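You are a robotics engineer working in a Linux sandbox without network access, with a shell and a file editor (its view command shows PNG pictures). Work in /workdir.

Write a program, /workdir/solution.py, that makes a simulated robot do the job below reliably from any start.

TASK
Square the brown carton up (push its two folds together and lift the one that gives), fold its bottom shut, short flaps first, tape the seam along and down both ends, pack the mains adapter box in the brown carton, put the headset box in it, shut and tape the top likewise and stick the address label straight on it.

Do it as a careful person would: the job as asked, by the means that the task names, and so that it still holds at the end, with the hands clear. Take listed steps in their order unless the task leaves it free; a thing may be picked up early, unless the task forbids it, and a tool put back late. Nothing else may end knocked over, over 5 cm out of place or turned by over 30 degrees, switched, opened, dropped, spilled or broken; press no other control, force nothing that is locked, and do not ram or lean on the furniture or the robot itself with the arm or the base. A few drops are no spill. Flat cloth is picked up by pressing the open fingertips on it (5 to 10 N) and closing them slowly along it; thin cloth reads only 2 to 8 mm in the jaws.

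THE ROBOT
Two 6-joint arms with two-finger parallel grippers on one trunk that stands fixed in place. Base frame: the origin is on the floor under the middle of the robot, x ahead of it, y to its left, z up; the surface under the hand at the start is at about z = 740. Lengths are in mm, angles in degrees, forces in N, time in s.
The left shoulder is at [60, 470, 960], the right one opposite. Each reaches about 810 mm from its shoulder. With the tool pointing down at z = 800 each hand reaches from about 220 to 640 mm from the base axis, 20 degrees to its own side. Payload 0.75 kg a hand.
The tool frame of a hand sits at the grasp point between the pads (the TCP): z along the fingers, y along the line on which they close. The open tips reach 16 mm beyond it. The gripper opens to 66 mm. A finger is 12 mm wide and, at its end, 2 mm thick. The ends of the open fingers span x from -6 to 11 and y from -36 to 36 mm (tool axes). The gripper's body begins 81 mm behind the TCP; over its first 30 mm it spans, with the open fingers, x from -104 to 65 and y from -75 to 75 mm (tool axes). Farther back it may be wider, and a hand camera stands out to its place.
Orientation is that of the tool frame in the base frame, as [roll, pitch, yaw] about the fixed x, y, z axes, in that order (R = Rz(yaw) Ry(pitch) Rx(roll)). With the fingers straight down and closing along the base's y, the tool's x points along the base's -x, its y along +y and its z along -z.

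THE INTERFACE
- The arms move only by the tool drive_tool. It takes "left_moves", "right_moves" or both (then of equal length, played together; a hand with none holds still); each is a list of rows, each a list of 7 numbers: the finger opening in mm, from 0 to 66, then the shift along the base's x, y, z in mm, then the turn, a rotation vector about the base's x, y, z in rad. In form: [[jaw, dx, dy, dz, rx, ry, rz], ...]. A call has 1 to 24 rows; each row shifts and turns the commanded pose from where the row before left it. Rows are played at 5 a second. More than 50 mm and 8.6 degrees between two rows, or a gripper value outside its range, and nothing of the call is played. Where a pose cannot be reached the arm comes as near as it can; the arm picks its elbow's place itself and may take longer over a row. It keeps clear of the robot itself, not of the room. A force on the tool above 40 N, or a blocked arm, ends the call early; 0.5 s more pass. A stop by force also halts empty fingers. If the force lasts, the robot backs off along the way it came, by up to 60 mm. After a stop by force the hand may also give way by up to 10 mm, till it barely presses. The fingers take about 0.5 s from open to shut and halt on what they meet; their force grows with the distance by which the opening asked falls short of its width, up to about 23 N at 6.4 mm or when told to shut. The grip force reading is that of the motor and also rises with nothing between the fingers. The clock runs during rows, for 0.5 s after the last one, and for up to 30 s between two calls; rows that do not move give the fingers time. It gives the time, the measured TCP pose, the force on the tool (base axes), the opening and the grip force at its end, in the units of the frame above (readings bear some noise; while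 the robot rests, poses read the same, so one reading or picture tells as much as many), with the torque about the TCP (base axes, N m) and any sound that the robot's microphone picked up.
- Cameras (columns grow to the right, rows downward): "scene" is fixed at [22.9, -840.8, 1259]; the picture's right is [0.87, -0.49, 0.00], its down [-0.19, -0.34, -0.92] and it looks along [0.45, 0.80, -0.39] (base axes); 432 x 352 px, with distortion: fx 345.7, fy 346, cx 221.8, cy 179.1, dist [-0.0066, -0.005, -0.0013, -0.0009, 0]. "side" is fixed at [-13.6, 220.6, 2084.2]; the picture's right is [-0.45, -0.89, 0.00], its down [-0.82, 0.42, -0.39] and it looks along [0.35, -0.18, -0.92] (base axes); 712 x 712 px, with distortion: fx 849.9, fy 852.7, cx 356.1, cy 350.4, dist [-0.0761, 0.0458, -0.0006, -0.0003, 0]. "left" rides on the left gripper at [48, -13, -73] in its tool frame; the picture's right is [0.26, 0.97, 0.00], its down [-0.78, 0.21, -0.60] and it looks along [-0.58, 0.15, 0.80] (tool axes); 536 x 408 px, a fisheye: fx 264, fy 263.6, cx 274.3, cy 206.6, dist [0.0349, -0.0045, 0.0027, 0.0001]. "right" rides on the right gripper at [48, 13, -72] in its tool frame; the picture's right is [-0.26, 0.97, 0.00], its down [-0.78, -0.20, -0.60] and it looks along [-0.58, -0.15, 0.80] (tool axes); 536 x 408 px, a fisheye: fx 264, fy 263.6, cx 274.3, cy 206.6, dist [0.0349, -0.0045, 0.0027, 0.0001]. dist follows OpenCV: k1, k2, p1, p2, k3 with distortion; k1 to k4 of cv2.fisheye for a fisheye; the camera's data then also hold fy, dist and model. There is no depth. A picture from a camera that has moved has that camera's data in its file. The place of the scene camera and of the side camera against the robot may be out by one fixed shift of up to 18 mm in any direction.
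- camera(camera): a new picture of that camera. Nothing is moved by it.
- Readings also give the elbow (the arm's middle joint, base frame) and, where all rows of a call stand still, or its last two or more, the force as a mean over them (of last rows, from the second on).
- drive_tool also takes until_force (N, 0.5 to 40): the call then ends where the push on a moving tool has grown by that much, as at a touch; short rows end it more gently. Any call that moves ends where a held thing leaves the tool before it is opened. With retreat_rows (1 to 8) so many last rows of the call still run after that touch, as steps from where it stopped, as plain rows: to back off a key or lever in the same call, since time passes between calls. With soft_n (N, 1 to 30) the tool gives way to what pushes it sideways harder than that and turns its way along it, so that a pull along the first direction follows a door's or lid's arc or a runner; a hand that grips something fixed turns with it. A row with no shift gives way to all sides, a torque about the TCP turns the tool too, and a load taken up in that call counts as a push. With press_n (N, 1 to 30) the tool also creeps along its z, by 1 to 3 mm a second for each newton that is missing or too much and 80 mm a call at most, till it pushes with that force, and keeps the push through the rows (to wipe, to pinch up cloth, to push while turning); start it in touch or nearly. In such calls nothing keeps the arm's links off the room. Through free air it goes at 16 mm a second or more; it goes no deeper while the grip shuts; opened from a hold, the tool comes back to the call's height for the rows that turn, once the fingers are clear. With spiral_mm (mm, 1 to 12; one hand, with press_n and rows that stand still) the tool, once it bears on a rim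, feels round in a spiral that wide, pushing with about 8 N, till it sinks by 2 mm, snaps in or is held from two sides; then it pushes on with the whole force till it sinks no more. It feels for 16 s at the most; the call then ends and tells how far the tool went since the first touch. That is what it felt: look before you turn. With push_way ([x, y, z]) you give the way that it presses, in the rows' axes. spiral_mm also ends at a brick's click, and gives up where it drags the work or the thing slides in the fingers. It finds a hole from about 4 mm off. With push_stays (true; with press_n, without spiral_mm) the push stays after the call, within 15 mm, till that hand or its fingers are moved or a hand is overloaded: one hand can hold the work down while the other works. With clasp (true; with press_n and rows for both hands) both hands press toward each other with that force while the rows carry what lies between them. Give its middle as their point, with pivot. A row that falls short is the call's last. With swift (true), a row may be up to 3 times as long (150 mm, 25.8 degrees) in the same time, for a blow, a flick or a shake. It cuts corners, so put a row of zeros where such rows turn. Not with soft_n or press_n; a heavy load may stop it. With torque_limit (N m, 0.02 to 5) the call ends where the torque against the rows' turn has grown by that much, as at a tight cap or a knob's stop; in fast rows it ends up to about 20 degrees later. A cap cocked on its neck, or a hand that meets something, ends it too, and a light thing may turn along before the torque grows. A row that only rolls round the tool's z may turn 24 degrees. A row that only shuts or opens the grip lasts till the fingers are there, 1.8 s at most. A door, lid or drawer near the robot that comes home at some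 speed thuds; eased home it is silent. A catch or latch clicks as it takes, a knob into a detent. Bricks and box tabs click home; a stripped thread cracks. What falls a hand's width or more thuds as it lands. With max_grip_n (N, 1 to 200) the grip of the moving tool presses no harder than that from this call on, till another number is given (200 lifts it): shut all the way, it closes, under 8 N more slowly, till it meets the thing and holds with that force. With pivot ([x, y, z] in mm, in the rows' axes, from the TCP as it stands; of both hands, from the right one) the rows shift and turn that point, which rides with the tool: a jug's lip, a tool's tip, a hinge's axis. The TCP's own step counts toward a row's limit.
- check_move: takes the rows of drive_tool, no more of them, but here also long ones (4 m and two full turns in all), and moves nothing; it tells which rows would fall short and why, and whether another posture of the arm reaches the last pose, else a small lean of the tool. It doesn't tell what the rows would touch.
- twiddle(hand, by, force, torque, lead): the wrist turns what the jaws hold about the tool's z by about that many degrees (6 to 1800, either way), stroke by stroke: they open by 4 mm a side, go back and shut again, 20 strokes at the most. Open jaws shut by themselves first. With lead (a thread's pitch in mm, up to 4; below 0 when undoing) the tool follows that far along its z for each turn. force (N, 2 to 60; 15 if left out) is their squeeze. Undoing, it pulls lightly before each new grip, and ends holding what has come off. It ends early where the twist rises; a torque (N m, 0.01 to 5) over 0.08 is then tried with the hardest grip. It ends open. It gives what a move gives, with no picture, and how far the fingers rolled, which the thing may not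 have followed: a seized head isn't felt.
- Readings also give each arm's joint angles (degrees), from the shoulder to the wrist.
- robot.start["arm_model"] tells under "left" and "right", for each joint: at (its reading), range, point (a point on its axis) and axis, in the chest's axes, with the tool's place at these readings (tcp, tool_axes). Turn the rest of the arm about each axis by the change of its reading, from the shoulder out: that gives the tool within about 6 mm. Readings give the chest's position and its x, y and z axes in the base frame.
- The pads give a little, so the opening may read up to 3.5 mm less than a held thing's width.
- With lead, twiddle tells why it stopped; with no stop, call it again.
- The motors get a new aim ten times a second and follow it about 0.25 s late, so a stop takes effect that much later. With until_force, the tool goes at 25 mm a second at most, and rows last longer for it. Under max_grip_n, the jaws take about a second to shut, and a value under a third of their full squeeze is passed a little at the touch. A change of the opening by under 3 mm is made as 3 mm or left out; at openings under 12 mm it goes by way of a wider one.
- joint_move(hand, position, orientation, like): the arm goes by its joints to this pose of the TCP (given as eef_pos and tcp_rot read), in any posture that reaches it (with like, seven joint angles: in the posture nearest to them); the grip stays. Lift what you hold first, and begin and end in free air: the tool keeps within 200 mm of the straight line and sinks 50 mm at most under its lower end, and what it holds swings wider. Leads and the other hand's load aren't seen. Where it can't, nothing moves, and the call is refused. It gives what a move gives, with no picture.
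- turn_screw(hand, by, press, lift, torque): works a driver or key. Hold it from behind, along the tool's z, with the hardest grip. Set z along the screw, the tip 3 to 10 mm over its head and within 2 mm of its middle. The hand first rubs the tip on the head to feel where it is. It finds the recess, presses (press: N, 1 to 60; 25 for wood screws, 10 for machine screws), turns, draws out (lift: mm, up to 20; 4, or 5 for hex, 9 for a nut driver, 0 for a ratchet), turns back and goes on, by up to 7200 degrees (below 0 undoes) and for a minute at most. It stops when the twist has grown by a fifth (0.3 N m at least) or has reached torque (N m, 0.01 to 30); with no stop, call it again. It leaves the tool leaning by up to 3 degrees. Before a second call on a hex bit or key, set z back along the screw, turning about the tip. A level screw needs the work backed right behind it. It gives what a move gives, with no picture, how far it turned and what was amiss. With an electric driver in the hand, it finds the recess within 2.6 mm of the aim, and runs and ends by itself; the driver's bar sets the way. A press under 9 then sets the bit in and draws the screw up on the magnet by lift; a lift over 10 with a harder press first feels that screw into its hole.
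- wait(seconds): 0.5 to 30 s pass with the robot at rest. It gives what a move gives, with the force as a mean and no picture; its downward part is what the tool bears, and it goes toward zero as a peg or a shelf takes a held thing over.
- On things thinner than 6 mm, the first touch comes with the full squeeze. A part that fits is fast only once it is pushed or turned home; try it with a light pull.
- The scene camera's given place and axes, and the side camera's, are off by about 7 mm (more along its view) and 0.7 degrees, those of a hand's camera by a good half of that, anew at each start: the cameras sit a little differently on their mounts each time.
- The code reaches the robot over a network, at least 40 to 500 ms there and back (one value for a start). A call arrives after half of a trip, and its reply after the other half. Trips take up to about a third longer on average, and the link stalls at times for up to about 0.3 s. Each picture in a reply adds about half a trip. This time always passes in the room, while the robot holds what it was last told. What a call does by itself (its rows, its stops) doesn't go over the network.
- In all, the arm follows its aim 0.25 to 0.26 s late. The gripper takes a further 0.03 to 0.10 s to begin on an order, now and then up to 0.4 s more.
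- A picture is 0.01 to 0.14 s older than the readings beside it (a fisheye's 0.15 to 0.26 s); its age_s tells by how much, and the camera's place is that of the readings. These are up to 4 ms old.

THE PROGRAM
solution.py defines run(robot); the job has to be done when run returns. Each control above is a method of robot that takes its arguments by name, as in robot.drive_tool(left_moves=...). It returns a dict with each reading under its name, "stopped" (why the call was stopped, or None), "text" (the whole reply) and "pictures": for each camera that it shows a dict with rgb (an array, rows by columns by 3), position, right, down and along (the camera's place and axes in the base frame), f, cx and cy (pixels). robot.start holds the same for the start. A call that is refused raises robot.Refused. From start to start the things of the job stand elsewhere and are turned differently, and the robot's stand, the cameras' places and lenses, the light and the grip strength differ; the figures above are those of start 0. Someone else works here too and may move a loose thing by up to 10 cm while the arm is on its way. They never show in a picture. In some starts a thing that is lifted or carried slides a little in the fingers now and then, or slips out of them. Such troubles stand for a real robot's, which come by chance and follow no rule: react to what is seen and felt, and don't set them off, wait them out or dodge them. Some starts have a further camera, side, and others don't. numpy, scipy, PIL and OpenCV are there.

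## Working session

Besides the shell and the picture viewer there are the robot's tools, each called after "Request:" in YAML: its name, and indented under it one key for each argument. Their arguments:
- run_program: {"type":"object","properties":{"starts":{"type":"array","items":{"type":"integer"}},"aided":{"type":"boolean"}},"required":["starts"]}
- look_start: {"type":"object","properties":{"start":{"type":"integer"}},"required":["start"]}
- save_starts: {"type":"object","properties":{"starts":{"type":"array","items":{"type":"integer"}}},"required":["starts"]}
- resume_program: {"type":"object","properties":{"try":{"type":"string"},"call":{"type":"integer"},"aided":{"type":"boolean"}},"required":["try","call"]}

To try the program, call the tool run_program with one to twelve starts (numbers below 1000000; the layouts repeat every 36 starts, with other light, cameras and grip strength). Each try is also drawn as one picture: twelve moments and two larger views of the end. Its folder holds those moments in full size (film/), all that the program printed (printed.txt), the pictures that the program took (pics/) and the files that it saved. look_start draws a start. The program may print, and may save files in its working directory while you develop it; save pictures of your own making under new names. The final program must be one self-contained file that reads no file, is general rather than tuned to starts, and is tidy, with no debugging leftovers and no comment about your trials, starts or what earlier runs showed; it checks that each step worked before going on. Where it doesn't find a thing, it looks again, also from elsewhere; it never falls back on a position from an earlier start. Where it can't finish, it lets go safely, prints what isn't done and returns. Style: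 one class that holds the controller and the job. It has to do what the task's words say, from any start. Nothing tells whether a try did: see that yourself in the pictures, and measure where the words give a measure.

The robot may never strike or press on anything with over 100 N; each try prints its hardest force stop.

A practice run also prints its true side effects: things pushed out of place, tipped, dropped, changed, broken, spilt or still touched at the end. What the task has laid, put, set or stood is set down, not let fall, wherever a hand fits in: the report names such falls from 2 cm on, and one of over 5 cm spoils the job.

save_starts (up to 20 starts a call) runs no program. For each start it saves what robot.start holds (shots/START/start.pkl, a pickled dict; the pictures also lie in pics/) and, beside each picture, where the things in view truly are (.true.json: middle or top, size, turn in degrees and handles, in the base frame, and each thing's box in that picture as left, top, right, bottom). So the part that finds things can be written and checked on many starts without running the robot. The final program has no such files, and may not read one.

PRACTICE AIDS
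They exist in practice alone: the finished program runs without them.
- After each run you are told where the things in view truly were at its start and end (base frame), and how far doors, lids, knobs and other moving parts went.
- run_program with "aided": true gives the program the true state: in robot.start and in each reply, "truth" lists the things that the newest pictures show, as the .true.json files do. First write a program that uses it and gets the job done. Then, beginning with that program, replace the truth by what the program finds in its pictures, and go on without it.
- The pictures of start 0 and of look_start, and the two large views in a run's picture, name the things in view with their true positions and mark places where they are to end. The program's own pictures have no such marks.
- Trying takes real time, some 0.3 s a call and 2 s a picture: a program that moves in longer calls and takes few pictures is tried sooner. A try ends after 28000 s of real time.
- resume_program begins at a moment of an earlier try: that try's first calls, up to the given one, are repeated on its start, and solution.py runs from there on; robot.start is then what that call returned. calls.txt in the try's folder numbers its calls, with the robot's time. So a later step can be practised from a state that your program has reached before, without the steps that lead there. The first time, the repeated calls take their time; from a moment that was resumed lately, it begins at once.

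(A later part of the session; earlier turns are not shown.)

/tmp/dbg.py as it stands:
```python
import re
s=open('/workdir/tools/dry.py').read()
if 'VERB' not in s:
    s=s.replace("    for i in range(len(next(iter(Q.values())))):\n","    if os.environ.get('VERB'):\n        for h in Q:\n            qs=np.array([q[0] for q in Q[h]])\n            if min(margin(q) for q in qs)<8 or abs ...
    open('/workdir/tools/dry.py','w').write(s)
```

```bash
cd /workdir; cp src/main.py src/main_096.py; wc src/main.py; cat tools/stub.py; cat tools/lg.sh; grep -n "    def " src/main.py | awk '{printf "%s ", $0; if (NR%1==0) print ""}' | sed 's/    def //' | cut -c1-90 | tr '\n' ';' | cut -c1-7000
```

```text
 1702 11192 93389 src/main.py
import sys; sys.path.insert(0,'/workdir/tools')
from dbg import *
def run(robot):
    d=Dbg(robot,2400); d.trace=('push_folds','drag_motion','fold_long_flaps','tape_motion','fold_short_flaps','stand_motion','square_motion','lay_label','pull_label','flip_motion','carry_motion','pack_motion','take_box','take_gun','put_gun_back','splay_motion'); d.pics=('tape_motion',); d.go(most=5)
#!/bin/bash
# lg.sh RUN from_t to_t [exclude regex]
awk -v a=$2 -v b=$3 '$1>=a && $1<=b' /workdir/runs/$1/log.txt | grep -v -E " ck |calib|plan ${4:+|$4}" | sed "s/array//g; s/('attempt'[^)]*), //; s/RuntimeError//; s/\. / /g; s/\.\]/]/g; s/  */ /g; s/\[ /[/g; s/ \]/]/g; s/, ('move'.*)\]/]/; s/bb90 fb90 lb90 rb90/B/; s/mains adapter box/ADP/g; s/headset box/HDS/g; s/tilt 0//" | cut -c1-${W:-210}
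128:__init__(self, robot): ;148:links(hand, q): ;160:tool(self, hand, q=None): ;164:joints(self, hand): ;167:fingertip(self, hand): ;171:gap(self, hand): ;174:margin(self, hand, q): ;178:solve(self, hand, point, axes, part, like=None): ;199:command(self, hand, q, push): ;203:    torques(point, force): ;223:pose(point, axes, jaw, force=NOUGHT, part=TIP): ;227:shifted(self, hand, shift, jaw=None): ;231:lag(self, hand): ;238:note(self, reply): ;242:resync(self, hand): ;247:anchor(self, hand, waypoint): ;255:play(self, paths, **options): ;269:row(self, hand, q, jaw, push): ;278:move(self, left=None, right=None, step=30, turn=6, **options): ;305:smoothed(paths): ;314:both(self, waypoint, stages, **options): ;318:ease(self, *hands): ;322:swing(self, left=None, right=None): ;340:arch(self, hand, goal): ;343:    curve(height): ;346:    cost(height): ;352:settle(self): ;355:rest_pose(self, hand): ;359:expect(condition, trouble): ;365:hand_points(self, hand, q, jaw): ;373:clearances(self, points, with_carton=False): ;396:imagine(self, hand, waypoint, like): ;404:rehearse(self, motion, limit=math.inf, ignore=(), with_carton=False, beside=None, park;422:choose(self, options, motion, dislike=lambda option: 0, **rehearsal): ;434:assume(self, carton, top): ;447:at(self, a, b, z): ;452:set_up_camera(self, hand): ;462:viewpoint(self, hand, target, yaw, tilt, distance, roll=0): ;470:snap(self, *hands): ;479:develop(self, hand, rgb, read): ;492:colour(view, name): ;494:    vivid(strength, least): ;517:eye(self, view, error=np.zeros(12)): ;524:remounted(self, hand, error): ;531:project(points, eye, wobble=np.zeros(6)): ;536:outlines(parts, pixels): ;548:coverage(self, views, parts): ;556:edges(self, view, parts, pixels, reach): ;585:fit(self, views, shape, guess, spread, reaches=(24, 14, 8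, 5, 4, 4), eye=None, wobble=;620:locate(self, views, shape, guesses, spread, tries=3): ;626:blobs(self, views, colour, z, least, most): ;642:carton_shape(self, carton): ;666:thing_shape(name, place, floor=TABLE): ;674:find(self, name, views, near=None, floor=TABLE): ;676:    shape(place): ;695:calibrate(self, views): ;697:    shape(values): ;700:    eye(view, values): ;719:find_flat_carton(self, views): ;720:    shape(place): ;728:map_table(self, views): ;754:survey(self): ;776:viewpoints(self, hands, target, distance, tilt, change=0): ;785:fit_carton(self, views, skew=2, long=2, short=2): ;799:look_at_carton(self, hands=HANDS, **doubt): ;812:glance(self, hands=HANDS, **doubt): ;820:look_for(self, name, hand): ;833:close_in(self, name, hand, hover): ;843:drag_motion(self, shift): ;849:    press(hand, share, up=0, down=0, pull=0): ;856:    drive(*stages, step): ;867:push_folds(self, twist, height=2.6, force=19): ;874:    at_fold(hand, skew, push, out=0, up=0): ;884:    span(): ;922:stand_motion(self, grasp, to=None): ;928:    lying(angle): ;932:    raised(angle): ;935:    grip(point, axes, jaw, back=0): ;956:square_motion(self, to): ;958:    pinch(hand, middle, yaw, skew, jaw, up=0, out=0): ;979:fold_short_flaps(self, to): ;981:    on_flap(hand, carton, fold, jaw, tilt=0, radius=46, up=0, centred=False): ;1003:on_long_flap(self, side, a, fold, radius): ;1007:pinch_long_flap(self, side, fold, jaw, roll, down=0, back=0): ;1012:fold_long_flaps(self): ;1015:    over_short_flaps(z, jaw, a, back=0, roll=16): ;1019:    on_far_flap(fold, up=0, force=0): ;1023:    on_near_flap(fold, up=0, force=0): ;1027:    pinch(side, *stages, step=8): ;1030:    take(side): ;1037:    bend(side, *folds): ;1081:astride_seam(self, a, z, force=0, b=0): ;1087:gun_grip(pitch, u=-40, depth=0): ;1091:at_gun(self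, twist, jaw, up=0, tip=0, tilt=0): ;1099:gun_twist(self): ;1100:    motion(twist): ;1106:take_gun(self): ;1122:measure_grip(self): ;1124:    grip(values): ;1128:    shape(values): ;1137:put_gun_back(self): ;1150:roller(self, a, z, pitch, forward=0, down=0): ;1160:tape_motion(self): ;1164:    roll(*stages, step): ;1168:    feel(axis, *stages): ;1177:    from_afar(a, b, z, force=0): ;1205:carry_motion(self, to): ;1207:    clasp(hand, place, z, out, force=0): ;1221:flip_motion(self): ;1223:    clasp(hand, z, roll, out, force=0, pitch=14): ;1243:splay_motion(self): ;1245:    pinch(hand, fold, jaw, back=0, force=0): ;1259:at_box(self, name, grasp, z, jaw, more=0): ;1268:pick_motion(self, name, grasp): ;1272:box_grasp(self, name, behinds): ;1274:    dislike(grasp): ;1282:pick_cost(self, name, **rehearsal): ;1287:take_box(self, name, behinds): ;1298:park_motion(self, name, place): ;1306:pack_motion(self, name): ;1308:    inside(a, z, jaw, more=0): ;1321:on_label(point, yaw, pitch, twist, jaw): ;1326:at_feeder(self, grasp, back, up, jaw): ;1331:pull_label(self, grasp): ;1340:lay_label(self, twist): ;1344:    held(rise, pitch, jaw=0, up=0, back=0): ;1360:finger_on_top(self, a, b, z, force=0, jaw=0): ;1363:press_label(self, a, b): ;1371:settle_on(self, name, options, motion, best, scale, **rehearsal): ;1375:places(self, ys, *yaws): ;1378:plan_opening(self, **rehearsal): ;1380:    motion(option): ;1390:fold_grasp(self): ;1394:plan_standing(self, shift, **rehearsal): ;1395:    motion(place): ;1403:make_plan(self): ;1405:    closing(place): ;1413:    bottom(place): ;1417:    packing(place): ;1426:    top(place): ;1438:parking_place(self, name, room): ;1440:    is_free(place): ;1454:park(self, name, place): ;1460:clear_the_way(self): ;1473:open_carton(self): ;1490:stand_carton(self):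 ;1499:square_carton(self): ;1504:shut_short_flaps(self, place): ;1509:tape_tint(self, views, points): ;1520:inspect_tape(self): ;1532:is_taped(self): ;1537:shut_and_tape(self): ;1554:turn_over(self): ;1561:open_mouth(self): ;1565:is_packed(self, name): ;1570:pack(self, name): ;1581:label_grasp(self): ;1588:make_room_for_label(self): ;1590:    motion(place): ;1603:label_on_carton(self): ;1613:stick_label(self): ;1632:withdraw(self): ;1653:recover(self): ;1658:finish(self): ;1664:attempt(self, name, step): ;1672:steps(self): ;1688:run(self): ;
```

```bash
cd /workdir; W=200 tools/lg.sh 096_start163 55 135 | tail -70
```

```text
 60 L1288 l tip[-266 112 116] lag[-1 2 1] F[9 3 -1] g66.0 
 61 find ADP [402 89.4 5.3] err [-1.2 0.7 0.1] (68, 1.0)
 63 L1290 l tip[-267 112 116] lag[-1 2 1] F[9 3 -3] g66.0 
 64 L1292 l tip[-268 111 46] lag[1 2 1] F[1 0 2] g66.0 
 67 L1293 l tip[-268 111 16] lag[1 2 0] F[-3 0 3] g52.0 
 71 L1296 l tip[-267 112 186] lag[0 1 0] F[3 1 -5] g52.0 
 71 take_box [388.4 -201.2 -68.7] z746  
 71 park ADP [440 280 -47]
 85 look [389 -200 -69 2 0 0 0 -0] err [0.6 0.7 -0.1] z746 fit (272, 0.95)
 85 opening [0 160 0 0] {'stand': 24}
 93 L859 r tip[0 0 106] lag[0 0 0] F[3 -5 1] g66.0 
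 96 L860 r tip[1 -5 12] lag[-1 5 4] F[2 -1 14] g66.0 
 101 L862 r tip[-150 60 28] lag[0 -2 -1] F[-7 8 -4] g66.0 
 102 L863 r tip[-148 59 51] lag[0 0 0] F[0 2 -5] g66.0 
 102 FAIL open the carton ('a move was cut short (right hand out of reach, approached as far as the arm can)') [('open_carton', 1483), ('drag_motion', 863), ('drive', 857)] call 45
 102 fail [396.1 -36.7 -70.7] z746  
 109 FAIL recover ('a move was cut short (right hand out of reach, approached as far as the arm can)') [('recover', 1654), ('withdraw', 1646)] call 50
 109 fail [396.1 -36.7 -70.7] z746  
 112 look [389 -200 -69 2 0 0 0 -0] err [-7.1 -163.7 1.9] z746 fit (272, 0.95)
 112 FAIL open the carton ('a move was cut short (right hand out of reach, approached as far as the arm can)') [('open_carton', 1474), ('look_at_carton', 803), ('swing', 338), ('play', 267)] call 53
 112 fail [396.1 -36.7 -70.7] z746  
 117 FAIL recover Refused('it found no way there; nothing moved') [('recover', 1654), ('withdraw', 1648), ('anchor', 251)] call 58
 117 fail [396.1 -36.7 -70.7] z746  
 120 look [389 -200 -69 2 0 0 0 -0] err [-7.1 -163.7 1.9] z746 fit (272, 0.95)
 120 FAIL open the carton ('a move was cut short (stopped in row 3 (right hand): the force on the tool passed its limit at 40 N (the readings are from after the stop) (hand on the other arm); the comm
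 120 fail [396.1 -36.7 -70.7] z746  
 120 end cpu 27 MB 197
```

```bash
cd /workdir; sed -n 1,450p src/main.py
```

```text
"""Erect, pack, tape and label the brown carton with two arms and the cameras on their hands.

Lengths are in mm, angles in degrees and forces in N, in the base frame unless said otherwise.
A place is (x, y, yaw). The carton's own frame has a along its seam (from the left hand's end to
the right hand's), b across it (away from the robot) and z up from the hinges of its upper flaps.
"""
import contextlib
import itertools
import math

import cv2
import numpy as np
from scipy.spatial import KDTree
from scipy.spatial.transform import Rotation


def vec(*values):
    return np.array(values, float)


def sin(angle):
    return math.sin(math.radians(angle))


def cos(angle):
    return math.cos(math.radians(angle))


def cross(a, b):
    return vec(a[1] * b[2] - a[2] * b[1], a[2] * b[0] - a[0] * b[2], a[0] * b[1] - a[1] * b[0])


def norm(v):
    return math.sqrt(v @ v)


def unit(v):
    return v / (norm(v) + 1e-12)


def heading(yaw):
    return vec(cos(yaw), sin(yaw), 0)


def lean(toward, tilt):
    """The direction that leans by tilt from straight down toward a level direction."""
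    return toward * sin(tilt) - Z * cos(tilt)


def rot(axis, angle):
    x, y, z = unit(axis)
    skew = np.array([[0, -z, y], [z, 0, -x], [-y, x, 0]])
    return EYE + sin(angle) * skew + (1 - cos(angle)) * skew @ skew


def rotvec(matrix):
    return Rotation.from_matrix(matrix).as_rotvec()


def frame(z, x):
    """The axes whose z is given and whose x lies as near as it can to the given one."""
    z = unit(z)
    x = unit(x - z * (x @ z))
    return np.array([x, cross(z, x), z]).T


def wrap(angle, period=360):
    return (angle + period / 2) % period - period / 2


def grid(*axes):
    return np.array(list(itertools.product(*axes)), float)


def disc(x, y, radius, *levels):
    return np.array([(x + radius * cos(a), y + radius * sin(a), z) for z in levels for a in range(0, 360, 12)])


def placed(points, place, z):
    return points @ rot(Z, place[2]).T + vec(place[0], place[1], z)


EYE, NOUGHT = np.eye(3), np.zeros(3)
X, Y, Z = EYE
HANDS = ("left", "right")
SIDE = {"left": -1, "right": 1}

# The arms: geometry, joint ranges and how far the soft joints give (degrees per N m).
SHOULDER = {"left": vec(60, 470, 960), "right": vec(60, -470, 960)}
UPPER_ARM, FOREARM, TOOL, REACH = 305.94, 300, 199.7, 599
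LOWEST, HIGHEST = vec(-175, -104, 2, -175, -105, -175), vec(175, 70, 178, 175, 126, 175)
COMPLIANCE = vec(0.6, 0.4, 0.35, 0.7, 0.7, 2.5)

# The hand, in its tool frame.
TIP, CORNER = vec(5, 0, 16), vec(8.7, 0, 16)
FINGER = np.array([(x, y, z) for xs, y, z in (((-1, 11), 2, 16), ((-8, 14), 7, 0), ((-16, 18), 13, -20),
                                              ((-32, -5, 22), 24, -52)) for x in xs], float)
FINGER_END = np.vstack([grid((-1, 8.7), (33, 34.1), (16,)), grid((-7.6, 16.8), (33, 46.9), (-20,))])
BODY = np.vstack([grid((-36, 22), range(-75, 76, 30), (-81, -111)), grid((-104, -70), (-22, 22), (-88, -125)),
                  grid((65,), (-26, 0, 26), (-70, -98)), disc(0, 0, 46, -150)[::3], grid((-28, 28), (-28, 28), (-215,))])

# Pictures are redrawn as by a pinhole camera; WOBBLE is how far a camera may be from where it is reckoned.
PICTURE, FOCAL, CENTRE = (720, 520), 240, vec(360, 260)
WOBBLE = vec(2.5, 2.5, 2.5, 0.35, 0.35, 0.35)

# Planning: the cells of the table's map, the room to keep from things, and the cost of parking a box.
XS, YS = np.arange(100, 900, 10), np.arange(-800, 560, 10)
ROOM, PARKING = 18, 4

# The things. The carton's upper hinges are at SLEEVE while it stands on open flaps, else at UPRIGHT.
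TABLE, SLEEVE, UPRIGHT = 740, 916, 842
CARTON, ADAPTER, HEADSET, LABEL, GUN = "carton", "mains adapter box", "headset box", "address label", "tape gun"
BOXES = {ADAPTER: ("teal", vec(100, 54, 36)), HEADSET: ("pink", vec(85, 52, 32))}
BEHIND = {ADAPTER: 21, HEADSET: -26}  # Each is packed by the end that comes to lie in the carton's middle.
LABEL_Z, GUN_Z, GUN_WEIGHT = 815, 769, 4.3
ROLLER, NOSE = vec(141, -51, 0), vec(153, -14, -29)
GUN_PARTS = [grid((-152, -25), (-26, -7), (-15, 15)), disc(35, 10, 35, 24.5)]
GUN_BODY = np.vstack([disc(35, 10, 53, -27, 27)[::3], grid((100, 153), (-63, -20), (-29, 29))])
# Room that each thing takes: middle, half sizes, corner radius and height, in its own frame.
SOLIDS = {ADAPTER: [(0, 0, 50, 27, 0, 36)], HEADSET: [(0, 0, 42.5, 26, 0, 32)],
          LABEL: [(26, 0, 59, 60, 0, 75), (0, 0, 57, 38, 0, 77)],
          GUN: [(-88, -16, 66, 11, 0, 46), (35, 10, 0, 0, 53, 60), (110, -35, 43, 28, 0, 58)]}


class Packer:
    """The controller and the job."""

    def __init__(self, robot):
        self.robot = robot
        self.reading = robot.start
        self.heard = ""
        self.offset = {hand: np.zeros(6) for hand in HANDS}
        self.goal, self.aim, self.sent, self.push, self.drift, self.lens, self.mount, self.tint = ({} for _ in range(8))
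        self.jaw, self.held = dict.fromkeys(HANDS, 66.0), dict.fromkeys(HANDS)
        for hand in HANDS:
            self.resync(hand)
            self.set_up_camera(hand)
        self.trial = None
        self.things, self.plan = {}, {}
        self.failed_grasps, self.behind = [], 0
        self.edge, self.bare, self.backdrop = None, None, None
        self.top, self.carton, self.along, self.across = None, None, X, Y
        self.grip, self.gun_home, self.gun_astray, self.taped, self.label_pulled = None, None, False, set(), False

    # ---------------------------------------------------------------- kinematics

    @staticmethod
    def links(hand, q):
        """The tool's position and axes, and each joint's axis and a point on it."""
        side, shoulder = SIDE[hand], SHOULDER[hand]
        base = rot(Z, side * q[0])
        elbow = shoulder + base @ rot(Y, q[1]) @ vec(60, 0, 300)
        fore = base @ rot(Y, q[1] + q[2])
        wrist = elbow + FOREARM * fore[:, 2]
        rolled = fore @ rot(Z, side * q[3])
        axes = rolled @ rot(Y, q[4]) @ rot(Z, side * q[5])
        joints = np.array([side * Z, base[:, 1], base[:, 1], side * fore[:, 2], rolled[:, 1], side * axes[:, 2]])
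        return wrist + TOOL * axes[:, 2], axes, joints, np.array([shoulder, shoulder, elbow, wrist, wrist, wrist])

    def tool(self, hand, q=None):
        """The tool's position and axes at these joint angles, or where it is aimed."""
        return self.links(hand, self.aim[hand] if q is None else q)[:2]

    def joints(self, hand):
        return np.delete(vec(*self.reading[hand + "_joint angles"]), 2) + self.offset[hand]

    def fingertip(self, hand):
        position, axes = self.tool(hand, self.joints(hand))
        return position + axes @ TIP

    def gap(self, hand):
        return self.reading[hand + "_finger_gap"]

    def margin(self, hand, q):
        read = q - self.offset[hand]
        return min((read - LOWEST).min(), (HIGHEST - read).min())

    def solve(self, hand, point, axes, part, like=None):
        """Joint angles that bring a part of the tool to a point, and by how much the tool had to lean for it."""
        side, outward, lever = SIDE[hand], point - SHOULDER[hand], part + TOOL * Z
        for slack in range(26):
            leant = rot(cross(axes @ lever, outward), slack) @ axes if slack else axes
            wrist = outward - leant @ lever
            far = norm(wrist)
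            if not 100 < far < REACH:
                continue
            turn, rise = np.degrees([math.atan2(wrist[1], wrist[0]), math.acos(wrist[2] / far)])
            upper = math.degrees(math.acos((UPPER_ARM ** 2 + far ** 2 - FOREARM ** 2) / (2 * UPPER_ARM * far)))
            lower = math.degrees(math.acos((FOREARM ** 2 + far ** 2 - UPPER_ARM ** 2) / (2 * FOREARM * far)))
            m = (rot(Z, turn) @ rot(Y, rise + lower)).T @ leant
            postures = [np.r_[side * turn, rise - upper - 11.31, upper + lower + 11.31, np.degrees(
                [side * math.atan2(s * m[1, 2], s * m[0, 2]), s * math.acos(max(-1, min(1, m[2, 2]))),
                 side * math.atan2(s * m[2, 1], -s * m[2, 0])])] for s in ((1,) if like is None else (1, -1))]
            q = postures[0] if like is None else min(postures, key=lambda p: np.abs(p - like).sum())
            if self.margin(hand, q) > 1:
                return q, slack
        raise RuntimeError(f"the {hand} arm cannot reach {point.round()}")

    def command(self, hand, q, push):
        """The pose to command so that the soft joints come to q against weight, friction and a push."""
        position, axes, joints, points = self.links(hand, q)

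        def torques(point, force):
            return (np.cross(point - points, force) * joints).sum(1) / 1000

        weight = sum(torques(point, -10 * mass * Z) * (np.arange(6) <= last) for mass, point, last in
                     ((1.0, points[2], 1), (0.6, points[3], 2), (0.9, points[3] + 80 * axes[:, 2], 5)))
        bend = COMPLIANCE * (torques(position, push[:3]) + joints @ push[3:])
        friction = vec(0.32, 0.2, 0.28, 0.15, 0.15, 0.33) + abs(weight) * vec(0, 0.058, 0.055, 0, 0, 0)
        sag = -weight * vec(0, 0.13, 0.12, 0.6, 0.6, 0)
        if hand == "right" and self.grip is not None:
            load = COMPLIANCE * torques(position + axes @ vec(52, 0, 45), GUN_WEIGHT * Z)
            sag, friction = sag + load, friction + 0.15 * abs(load)
        change = q - self.aim[hand] + 0.3 * (bend - COMPLIANCE * (
            torques(position, self.push[hand][:3]) + joints @ self.push[hand][3:]))
        self.drift[hand] = np.clip(self.drift[hand] + change / 0.1, -1, 1)
        self.aim[hand], self.push[hand] = q, push
        return self.tool(hand, q - self.offset[hand] + bend + sag + friction * self.drift[hand])

    # ---------------------------------------------------------------- moving

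    @staticmethod
    def pose(point, axes, jaw, force=NOUGHT, part=TIP):
        """A waypoint that brings a part of the tool to a point and pushes there with a force."""
        return point, axes, part, jaw, force

    def shifted(self, hand, shift, jaw=None):
        point, axes, part, opening, _ = self.goal[hand]
        return point + shift, axes, part, opening if jaw is None else jaw, NOUGHT

    def lag(self, hand):
        """The way from where the hand's working part is to where it is aimed."""
        if self.trial is not None:
            return NOUGHT
        position, axes = self.tool(hand, self.joints(hand))
        return self.goal[hand][0] - position - axes @ self.goal[hand][2]

    def note(self, reply):
        self.reading = reply
        self.heard += reply.get("heard") or ""

    def resync(self, hand):
        self.aim[hand], self.push[hand], self.drift[hand] = self.joints(hand), np.zeros(6), np.zeros(6)
        self.sent[hand] = self.tool(hand, self.aim[hand] - self.offset[hand])
        self.goal[hand] = self.pose(*self.tool(hand), self.jaw[hand], part=NOUGHT)

    def anchor(self, hand, waypoint):
        """Go to a pose in free air by an absolute move, from which later rows are counted."""
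        position, axes = self.sent[hand] = self.command(hand, self.solve(hand, *waypoint[:3], self.aim[hand])[0], np.zeros(6))
        self.goal[hand], read = waypoint, self.aim[hand] - self.offset[hand]
        self.note(self.robot.joint_move(
            hand=hand, position=position.tolist(), like=np.insert(read, 2, 0).tolist(),
            orientation=Rotation.from_matrix(axes).as_euler("xyz", degrees=True).tolist()))

    def play(self, paths, **options):
        """Drive the hands through lists of (joint angles, jaw, push)."""
        for first in range(0, max(map(len, paths.values())), 24):
            rows = {hand + "_moves": [self.row(hand, *point) for point in path[first:first + 24]]
                    for hand, path in paths.items()}
            self.note(self.robot.drive_tool(**rows, **options))
            trouble = self.reading["stopped"] or next((key for key in self.reading if "out of reach" in key), None)
            if trouble:
                for hand in HANDS:
                    self.resync(hand)
                    if hand in paths and "left the tool" in trouble:
                        self.held[hand] = None
                raise RuntimeError(f"a move was cut short ({trouble})")

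    def row(self, hand, q, jaw, push):
        position, axes = self.command(hand, q, push)
        was_position, was_axes = self.sent[hand]
        shift, turn = position - was_position, rotvec(axes @ was_axes.T)
        shift, turn = unit(shift) * min(norm(shift), 49.5), unit(turn) * min(norm(turn), 0.149)
        self.sent[hand] = was_position + shift, Rotation.from_rotvec(turn).as_matrix() @ was_axes
        self.jaw[hand] = jaw
        return [float(jaw), *shift.tolist(), *turn.tolist()]

    def move(self, left=None, right=None, step=30, turn=6, **options):
        """Move one hand or both along straight lines through waypoints, by about step mm a row."""
        routes = {hand: route if isinstance(route, list) else [route]
                  for hand, route in zip(HANDS, (left, right)) if route is not None}
        if self.trial is not None:
            for hand, route in routes.items():
                for waypoint in route:
                    self.imagine(hand, waypoint, self.aim[hand])
            return
        last = {hand: self.goal[hand] for hand in routes}
        paths = {hand: [(self.aim[hand],)] for hand in routes}
        for goals in zip(*routes.values()):
            legs = {hand: (last[hand], goal, rotvec(goal[1] @ last[hand][1].T)) for hand, goal in zip(routes, goals)}
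            count = math.ceil(max(max(norm(b[0] - b[1] @ b[2] - a[0] + a[1] @ a[2]) / step, norm(b[4] - a[4]) / 2.5,
                                      math.degrees(norm(spin)) / turn, 1) for a, b, spin in legs.values()) - 1e-6)
            for hand, (a, b, spin) in legs.items():
                for t in np.arange(1, count + 1) / count:
                    point, part, force = (a[i] + t * (b[i] - a[i]) for i in (0, 2, 4))
                    axes = rot(spin, t * math.degrees(norm(spin))) @ a[1]
                    q = self.solve(hand, point, axes, part, paths[hand][-1][0])[0]
                    self.expect(np.abs(q - paths[hand][-1][0]).max() < 60 or abs(q[4]) < 8, f"the {hand} wrist would whirl")
                    paths[hand].append((q, b[3], np.r_[force, cross(axes @ part, force) / 1000]))
                last[hand] = b
        self.goal.update(last)
        self.play(self.smoothed(paths), **options)

    @staticmethod
    def smoothed(paths):
        """The paths without their first points, and with further points where a joint has far to go."""
        finer = {hand: [] for hand in paths}
        for legs in zip(*(zip(path, path[1:]) for path in paths.values())):
            count = int(max(np.abs(b[0] - a[0]).max() for a, b in legs) // 25) + 1
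            for hand, (a, b) in zip(paths, legs):
                finer[hand] += [(a[0] + (b[0] - a[0]) * (i + 1) / count, *b[1:]) for i in range(count)]
        return finer

    def both(self, waypoint, stages, **options):
        """Move both hands through waypoint(hand, *stage) for each stage."""
        self.move(*([waypoint(hand, *stage) for stage in stages] for hand in HANDS), **options)

    def ease(self, *hands):
        """Aim pressing hands at where they have come to, so that they push with their force and no more."""
        self.move(**{hand: (self.goal[hand][0] - self.lag(hand), *self.goal[hand][1:]) for hand in hands})

    def swing(self, left=None, right=None):
        """Go by the joints through free air, arching over what stands in the way."""
        goals = {hand: goal for hand, goal in zip(HANDS, (left, right)) if goal is not None}
        if self.trial is not None:
            for hand, goal in goals.items():
                self.imagine(hand, goal, None)
            return
        curves = {hand: self.arch(hand, self.solve(hand, *goal[:3])[0]) for hand, goal in goals.items()}
        count = 1
        for hand, curve in curves.items():
            qs = np.array([curve(t) for t in np.linspace(0, 1, 13)])
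            poses = [self.tool(hand, q) for q in qs]
            count = max(count, 12 * np.abs(np.diff(qs, axis=0)).max() / 9, *(
                12 * max(norm(b[0] - a[0]) / 34, norm(rotvec(b[1] @ a[1].T)) / 0.12) for a, b in zip(poses, poses[1:])))
        times = np.arange(1, math.ceil(count) + 1) / math.ceil(count)
        self.goal.update(goals)
        self.play({hand: [(curve(t), goals[hand][3], np.zeros(6)) for t in times] for hand, curve in curves.items()})

    def arch(self, hand, goal):
        start = self.aim[hand]

        def curve(height):
            return lambda t: start + t * (goal - start) - vec(0, height * sin(180 * t), 0, 0, 0, 0)

        def cost(height):
            points = np.vstack([self.hand_points(hand, curve(height)(t), 66) for t in np.linspace(0.1, 0.9, 9)])
            return 0.3 * height + sum(max(0, 30 - room) for room in self.clearances(points, True).values())

        return curve(min(range(0, 25, 4), key=cost))

    def settle(self):
        self.note(self.robot.wait(seconds=0.5))

    def rest_pose(self, hand):
        return self.pose(vec(300, -300 * SIDE[hand], 1040), frame(-Z, -heading(45 * SIDE[hand])), 66)

    @staticmethod
    def expect(condition, trouble):
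        if not condition:
            raise RuntimeError(trouble)

    # ---------------------------------------------------------------- planning

    def hand_points(self, hand, q, jaw):
        position, axes = self.tool(hand, q)
        finger = FINGER + Y * jaw / 2
        points = [BODY, finger, finger * vec(1, -1, 1)]
        if hand == "right" and self.grip is not None:
            points.append((GUN_BODY - self.grip[0]) @ self.grip[1])
        return position + np.vstack(points) @ axes.T

    def clearances(self, points, with_carton=False):
        """How far a cloud of points keeps from each thing, the robot's stand and the leaflet."""
        solids = {name: (place, SOLIDS[name]) for name, place in self.things.items()}
        solids["stand"] = vec(0, 0, 0), [(0, 0, 182, 700, 0, 88), (60, 470, 0, 0, 130, 260), (60, -470, 0, 0, 130, 260)]
        if with_carton and self.carton is not None:
            corners = (np.vstack([part for _, part in self.carton_shape(self.carton)]) - self.at(0, 0, 0))
            halves = np.abs(corners @ self.along).max(), np.abs(corners @ self.across).max()
            solids[CARTON] = self.carton, [(0, 0, *halves, 0, corners[:, 2].max() + self.at(0, 0, 0)[2] - TABLE)]
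        room = {}
        for name, (place, parts) in solids.items():
            local = (points - vec(place[0], place[1], TABLE)) @ rot(Z, place[2])
            room[name] = math.inf
            for u, v, half_u, half_v, radius, height in parts:
                out = np.abs(local[:, :2] - (u, v)) - (half_u, half_v)
                aside = np.hypot(*np.maximum(out, 0).T) + np.minimum(out.max(1), 0) - radius
                above = local[:, 2] - height
                apart = np.hypot(np.maximum(aside, 0), np.maximum(above, 0)) + np.minimum(np.maximum(aside, above), 0)
                room[name] = min(room[name], apart.min())
        if self.backdrop is not None:
            foot = np.interp(points[:, 1], YS, self.backdrop)
            room["leaflet"] = np.maximum(foot + 0.33 * (points[:, 2] - TABLE) - points[:, 0], points[:, 2] - 1010).min()
        return room

    def imagine(self, hand, waypoint, like):
        q, slack = self.solve(hand, *waypoint[:3], like)
        self.aim[hand], self.goal[hand] = q, waypoint
        strain = slack + max(0, 6 - self.margin(hand, q)) + 0.7 * max(0, 11 - abs(q[4]))
        self.expect(strain < self.trial["limit"] and (like is None or np.abs(q - like).max() < 120), "too awkward")
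        self.trial["strain"] = max(self.trial["strain"], strain)
        self.trial["points"].append(self.hand_points(hand, q, waypoint[3]))

    def rehearse(self, motion, limit=math.inf, ignore=(), with_carton=False, beside=None, parking=math.inf):
        """Go through a motion in thought: how awkward and cramped it is, and the room that it takes.
        It may be done beside the open carton at a place. A box in the way costs no more than parking it."""
        kept = dict(vars(self), aim=dict(self.aim), goal=dict(self.goal), held=dict(self.held))
        try:
            if beside is not None:
                self.assume(np.r_[beside, 90, -15, 0, -15, 0], UPRIGHT)
            self.trial = trial = {"strain": 0, "cost": 0, "limit": limit, "points": []}
            motion()
            points = np.vstack(trial["points"])
            return trial["strain"] + trial["cost"] + sum(
                min(max(0, 3 * (3 - room) if name == "stand" else ROOM - room), parking if name in BOXES else math.inf)
                for name, room in self.clearances(points, with_carton).items() if name not in ignore), points
        except RuntimeError:
            return math.inf, None
        finally:
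            vars(self).update(kept)

    def choose(self, options, motion, dislike=lambda option: 0, **rehearsal):
        """The option with which a motion goes best, what that costs and the room that it takes."""
        best = None, math.inf, None
        for disliked, option in sorted(((dislike(option), option) for option in options), key=lambda pair: pair[0]):
            if disliked >= best[1]:
                break
            cost, points = self.rehearse(lambda: motion(option), best[1] - disliked, **rehearsal)
            if cost + disliked < best[1]:
                best = option, cost + disliked, points
        self.expect(best[0] is not None, "there is no way within the arms' reach")
        return best

    def assume(self, carton, top):
        """Take the carton to be at (x, y, yaw, skew and its near, right, far and left flaps' angles)."""
        self.top = top
        self.carton = None if carton is None else np.r_[carton, np.zeros(8 - len(carton))]
        if carton is not None:
            self.along, self.across = heading(carton[2]), heading(carton[2] + 90)
        if self.trial is not None:
            blend = np.linspace(0, 1, 9)[:, None, None]
            edges = np.vstack([(part[:4] * blend + part[4:] * (1 - blend)).reshape(-1, 3)
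                               for _, part in self.carton_shape(self.carton)])
            edges = edges[edges[:, 0] > 190]
            self.trial["points"] += [edges, edges[::3] + (edges.mean(0) - edges[::3]) * (0.5, 0.5, 0)]

    def at(self, a, b, z):
        return vec(*self.carton[:2], (self.top or TABLE) + z) + a * self.along + b * self.across

    # ---------------------------------------------------------------- seeing
```

```bash
cd /workdir; sed -n 40,62p runs/096_start163/calls.txt | cut -c1-420; sed -n 843,866p src/main.py; sed -n 1371,1402p src/main.py; sed -n 1473,1490p src/main.py; sed -n 1630,1702p src/main.py
```

```text
40 85.9 s camera
41 86.5 s camera
42 93.2 s drive_tool
43 95.9 s drive_tool
44 101.1 s drive_tool
45 102.5 s drive_tool
46 102.9 s camera
47 103.5 s camera
48 105.0 s drive_tool
49 106.5 s drive_tool
50 109.1 s drive_tool
51 109.5 s camera
52 110.1 s camera
53 111.5 s drive_tool
54 112.0 s camera
55 112.5 s camera
56 114.0 s drive_tool
57 115.7 s drive_tool
58 116.9 s drive_tool
59 117.6 s camera
60 118.2 s camera
61 119.8 s drive_tool
62 120.2 s camera
    def drag_motion(self, shift):
        """Slide the flat carton under the fingertips of the nearer hand, or of both if it is to turn."""
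        now = self.carton[:3]
        hands = HANDS if shift[2] else [HANDS[int(2 * now[1] + shift[1] < 0)]]
        floor = dict.fromkeys(hands, TABLE + 16)

        def press(hand, share, up=0, down=0, pull=0):
            start, point, end = (placed(100 * SIDE[hand] * (len(hands) - 1) * X, now + part * shift, floor[hand])
                                 for part in (0, share, 1))
            outward = unit((start - SHOULDER[hand]) * vec(1, 1, 0))
            return self.pose(point + up * Z + 2 * pull * unit(end - start), frame(lean(outward, 15), -outward), 66,
                             pull * unit(end - start) - down * Z)

        def drive(*stages, step):
            self.move(**{hand: [press(hand, *stage) for stage in stages] for hand in hands}, step=step)

        self.swing(**{hand: press(hand, 0, 90) for hand in hands})
        drive((0, 8), (0, 0, 6), step=15)
        floor = {hand: floor[hand] - self.lag(hand)[2] for hand in hands}
        drive((0, 0, 6, 3), (1, 0, 6, 3), (1,), (1, 15), step=12)
        drive((1, 105), step=30)
        for share in (0.5, 1):
            self.assume(np.r_[now + share * shift, 2], None)

    def settle_on(self, name, options, motion, best, scale, **rehearsal):
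        self.plan[name], _, room = self.choose(options, motion, lambda option: norm((option - best) / scale), **rehearsal)
        return room

    def places(self, ys, *yaws):
        return grid(max(self.edge + 115, 340) + np.arange(0, 130, 15), ys, *yaws)

    def plan_opening(self, **rehearsal):
        """Choose how far to slide and turn the flat carton before opening it, and the left hand's twist."""
        def motion(option):
            if option[:3].any():
                self.drag_motion(option[:3])
            self.push_folds(option[3])
            self.stand_motion(self.fold_grasp())

        shifts = grid(range(-120, 121, 40), range(-160, 281, 40), range(-30, 31, 15), (-25, 0, 25))
        options = [option for option in shifts if self.carton[0] + option[0] > self.edge + 90 or not option[:3].any()]
        return self.settle_on("opening", options, motion, 0, vec(16, 16, 4, 7), **rehearsal)

    def fold_grasp(self):
        return self.choose(grid((30, 42), (20, 5, 35)), self.stand_motion, lambda grasp: norm(grasp - (30, 20)) / 9,
                           ignore=BOXES)[0]

    def plan_standing(self, shift, **rehearsal):
        def motion(place):
            self.assume(np.r_[self.carton[:3] + shift, 26], None)
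            self.stand_motion(self.fold_grasp(), place)
            self.square_motion(self.plan["bottom"])

        return self.settle_on("standing", self.places(range(-180, 31, 30)), motion, self.plan["bottom"][:2] + (15, 30), 40,
                              **rehearsal)

    def open_carton(self):
        self.look_at_carton(skew=8, long=0.1, short=0.1)
        height, force = 2.6, 19
        for _ in range(4):
            if self.carton[3] > 14:
                return
            for _ in range(3):
                self.plan_opening()
                if not self.plan["opening"][:3].any():
                    break
                self.drag_motion(self.plan["opening"][:3])
                self.look_at_carton(long=0.1, short=0.1)
            shrink = self.push_folds(self.plan["opening"][3], height, force)
            height, force = (max(0.7, height - 0.8), 19) if shrink > 16 else (height + 0.9 if height < 4 else 1.5, 22)
            self.look_at_carton(skew=10, long=1, short=1)
        self.expect(self.carton[3] > 14, "the walls have not parted")

    def stand_carton(self):
        self.expect(abs(place[2]) < 8, "the label is askew")

    def withdraw(self):
        """After trouble: set the carton down, let go of all but a part or the gun, and lift the hands clear."""
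        bearers = [hand for hand in HANDS if self.held[hand] == CARTON]
        for _ in range(16):
            if not bearers or any(self.lag(hand)[2] < -8 or self.fingertip(hand)[2] < TABLE + 25 for hand in bearers):
                break
            self.move(**{hand: (self.goal[hand][0] - 12 * Z, *self.goal[hand][1:]) for hand in bearers})
        for hand in HANDS:
            if self.held[hand] == CARTON or (self.held[hand] != LABEL and self.gap(hand) < 10):
                self.held[hand] = None
        self.move(*([self.shifted(hand, NOUGHT, 0 if self.held[hand] else min(66, self.gap(hand) + 25))] * 2
                    for hand in HANDS))
        with contextlib.suppress(RuntimeError):
            self.move(*(self.shifted(hand, -35 * self.tool(hand)[1][:, 2]) for hand in HANDS), step=15)
        self.move(*(self.shifted(hand, max(0, 1000 - self.fingertip(hand)[2]) * Z) for hand in HANDS), step=15)
        for hand in HANDS:
            self.anchor(hand, self.goal[hand])
        if self.held["right"] == GUN:
            self.put_gun_back()
        self.grip = None

    def recover(self):
        self.withdraw()
        if self.plan and not self.held["left"]:
            self.look_at_carton(skew=10, long=15, short=15 if max(self.carton[4::2]) < 25 else 0.1)

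    def finish(self):
        if self.held["left"] in BOXES:
            room = np.vstack([part for _, part in self.carton_shape(self.carton)])
            self.park(self.held["left"], self.parking_place(self.held["left"], room)[0])
        self.swing(*map(self.rest_pose, HANDS))

    def attempt(self, name, step):
        try:
            step()
            return True
        except (RuntimeError, self.robot.Refused) as trouble:
            print(f"Could not {name}: {trouble}.")
            return False

    def steps(self):
        return [("look over the table", self.survey),
                ("make room", self.clear_the_way),
                ("open the carton", self.open_carton),
                ("stand it up", self.stand_carton),
                ("square it", self.square_carton),
                ("fold the short bottom flaps", lambda: self.shut_short_flaps(self.plan["bottom"])),
                ("shut and tape the bottom", self.shut_and_tape),
                ("turn the carton over", self.turn_over),
                ("spread its top flaps", self.open_mouth),
                (f"pack the {ADAPTER}", lambda: self.pack(ADAPTER)),
                (f"pack the {HEADSET}", lambda: self.pack(HEADSET)),
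                ("fold the short top flaps", lambda: self.shut_short_flaps(self.plan["top"])),
                ("shut and tape the top", self.shut_and_tape),
                ("stick the label on", self.stick_label)]

    def run(self):
        """Do the steps in order; a step that fails is tried again after a new look."""
        steps, failures = self.steps(), 0
        while steps and failures < 5:
            if self.attempt(*steps[0]):
                steps, failures = steps[1:], 0
            else:
                failures += 1
                self.attempt("recover", self.recover)
        self.attempt("withdraw the hands", self.finish)
        print("Not done: " + "; ".join(name for name, _ in steps) + "." if steps else "The job is done.")


def run(robot):
    Packer(robot).run()
```

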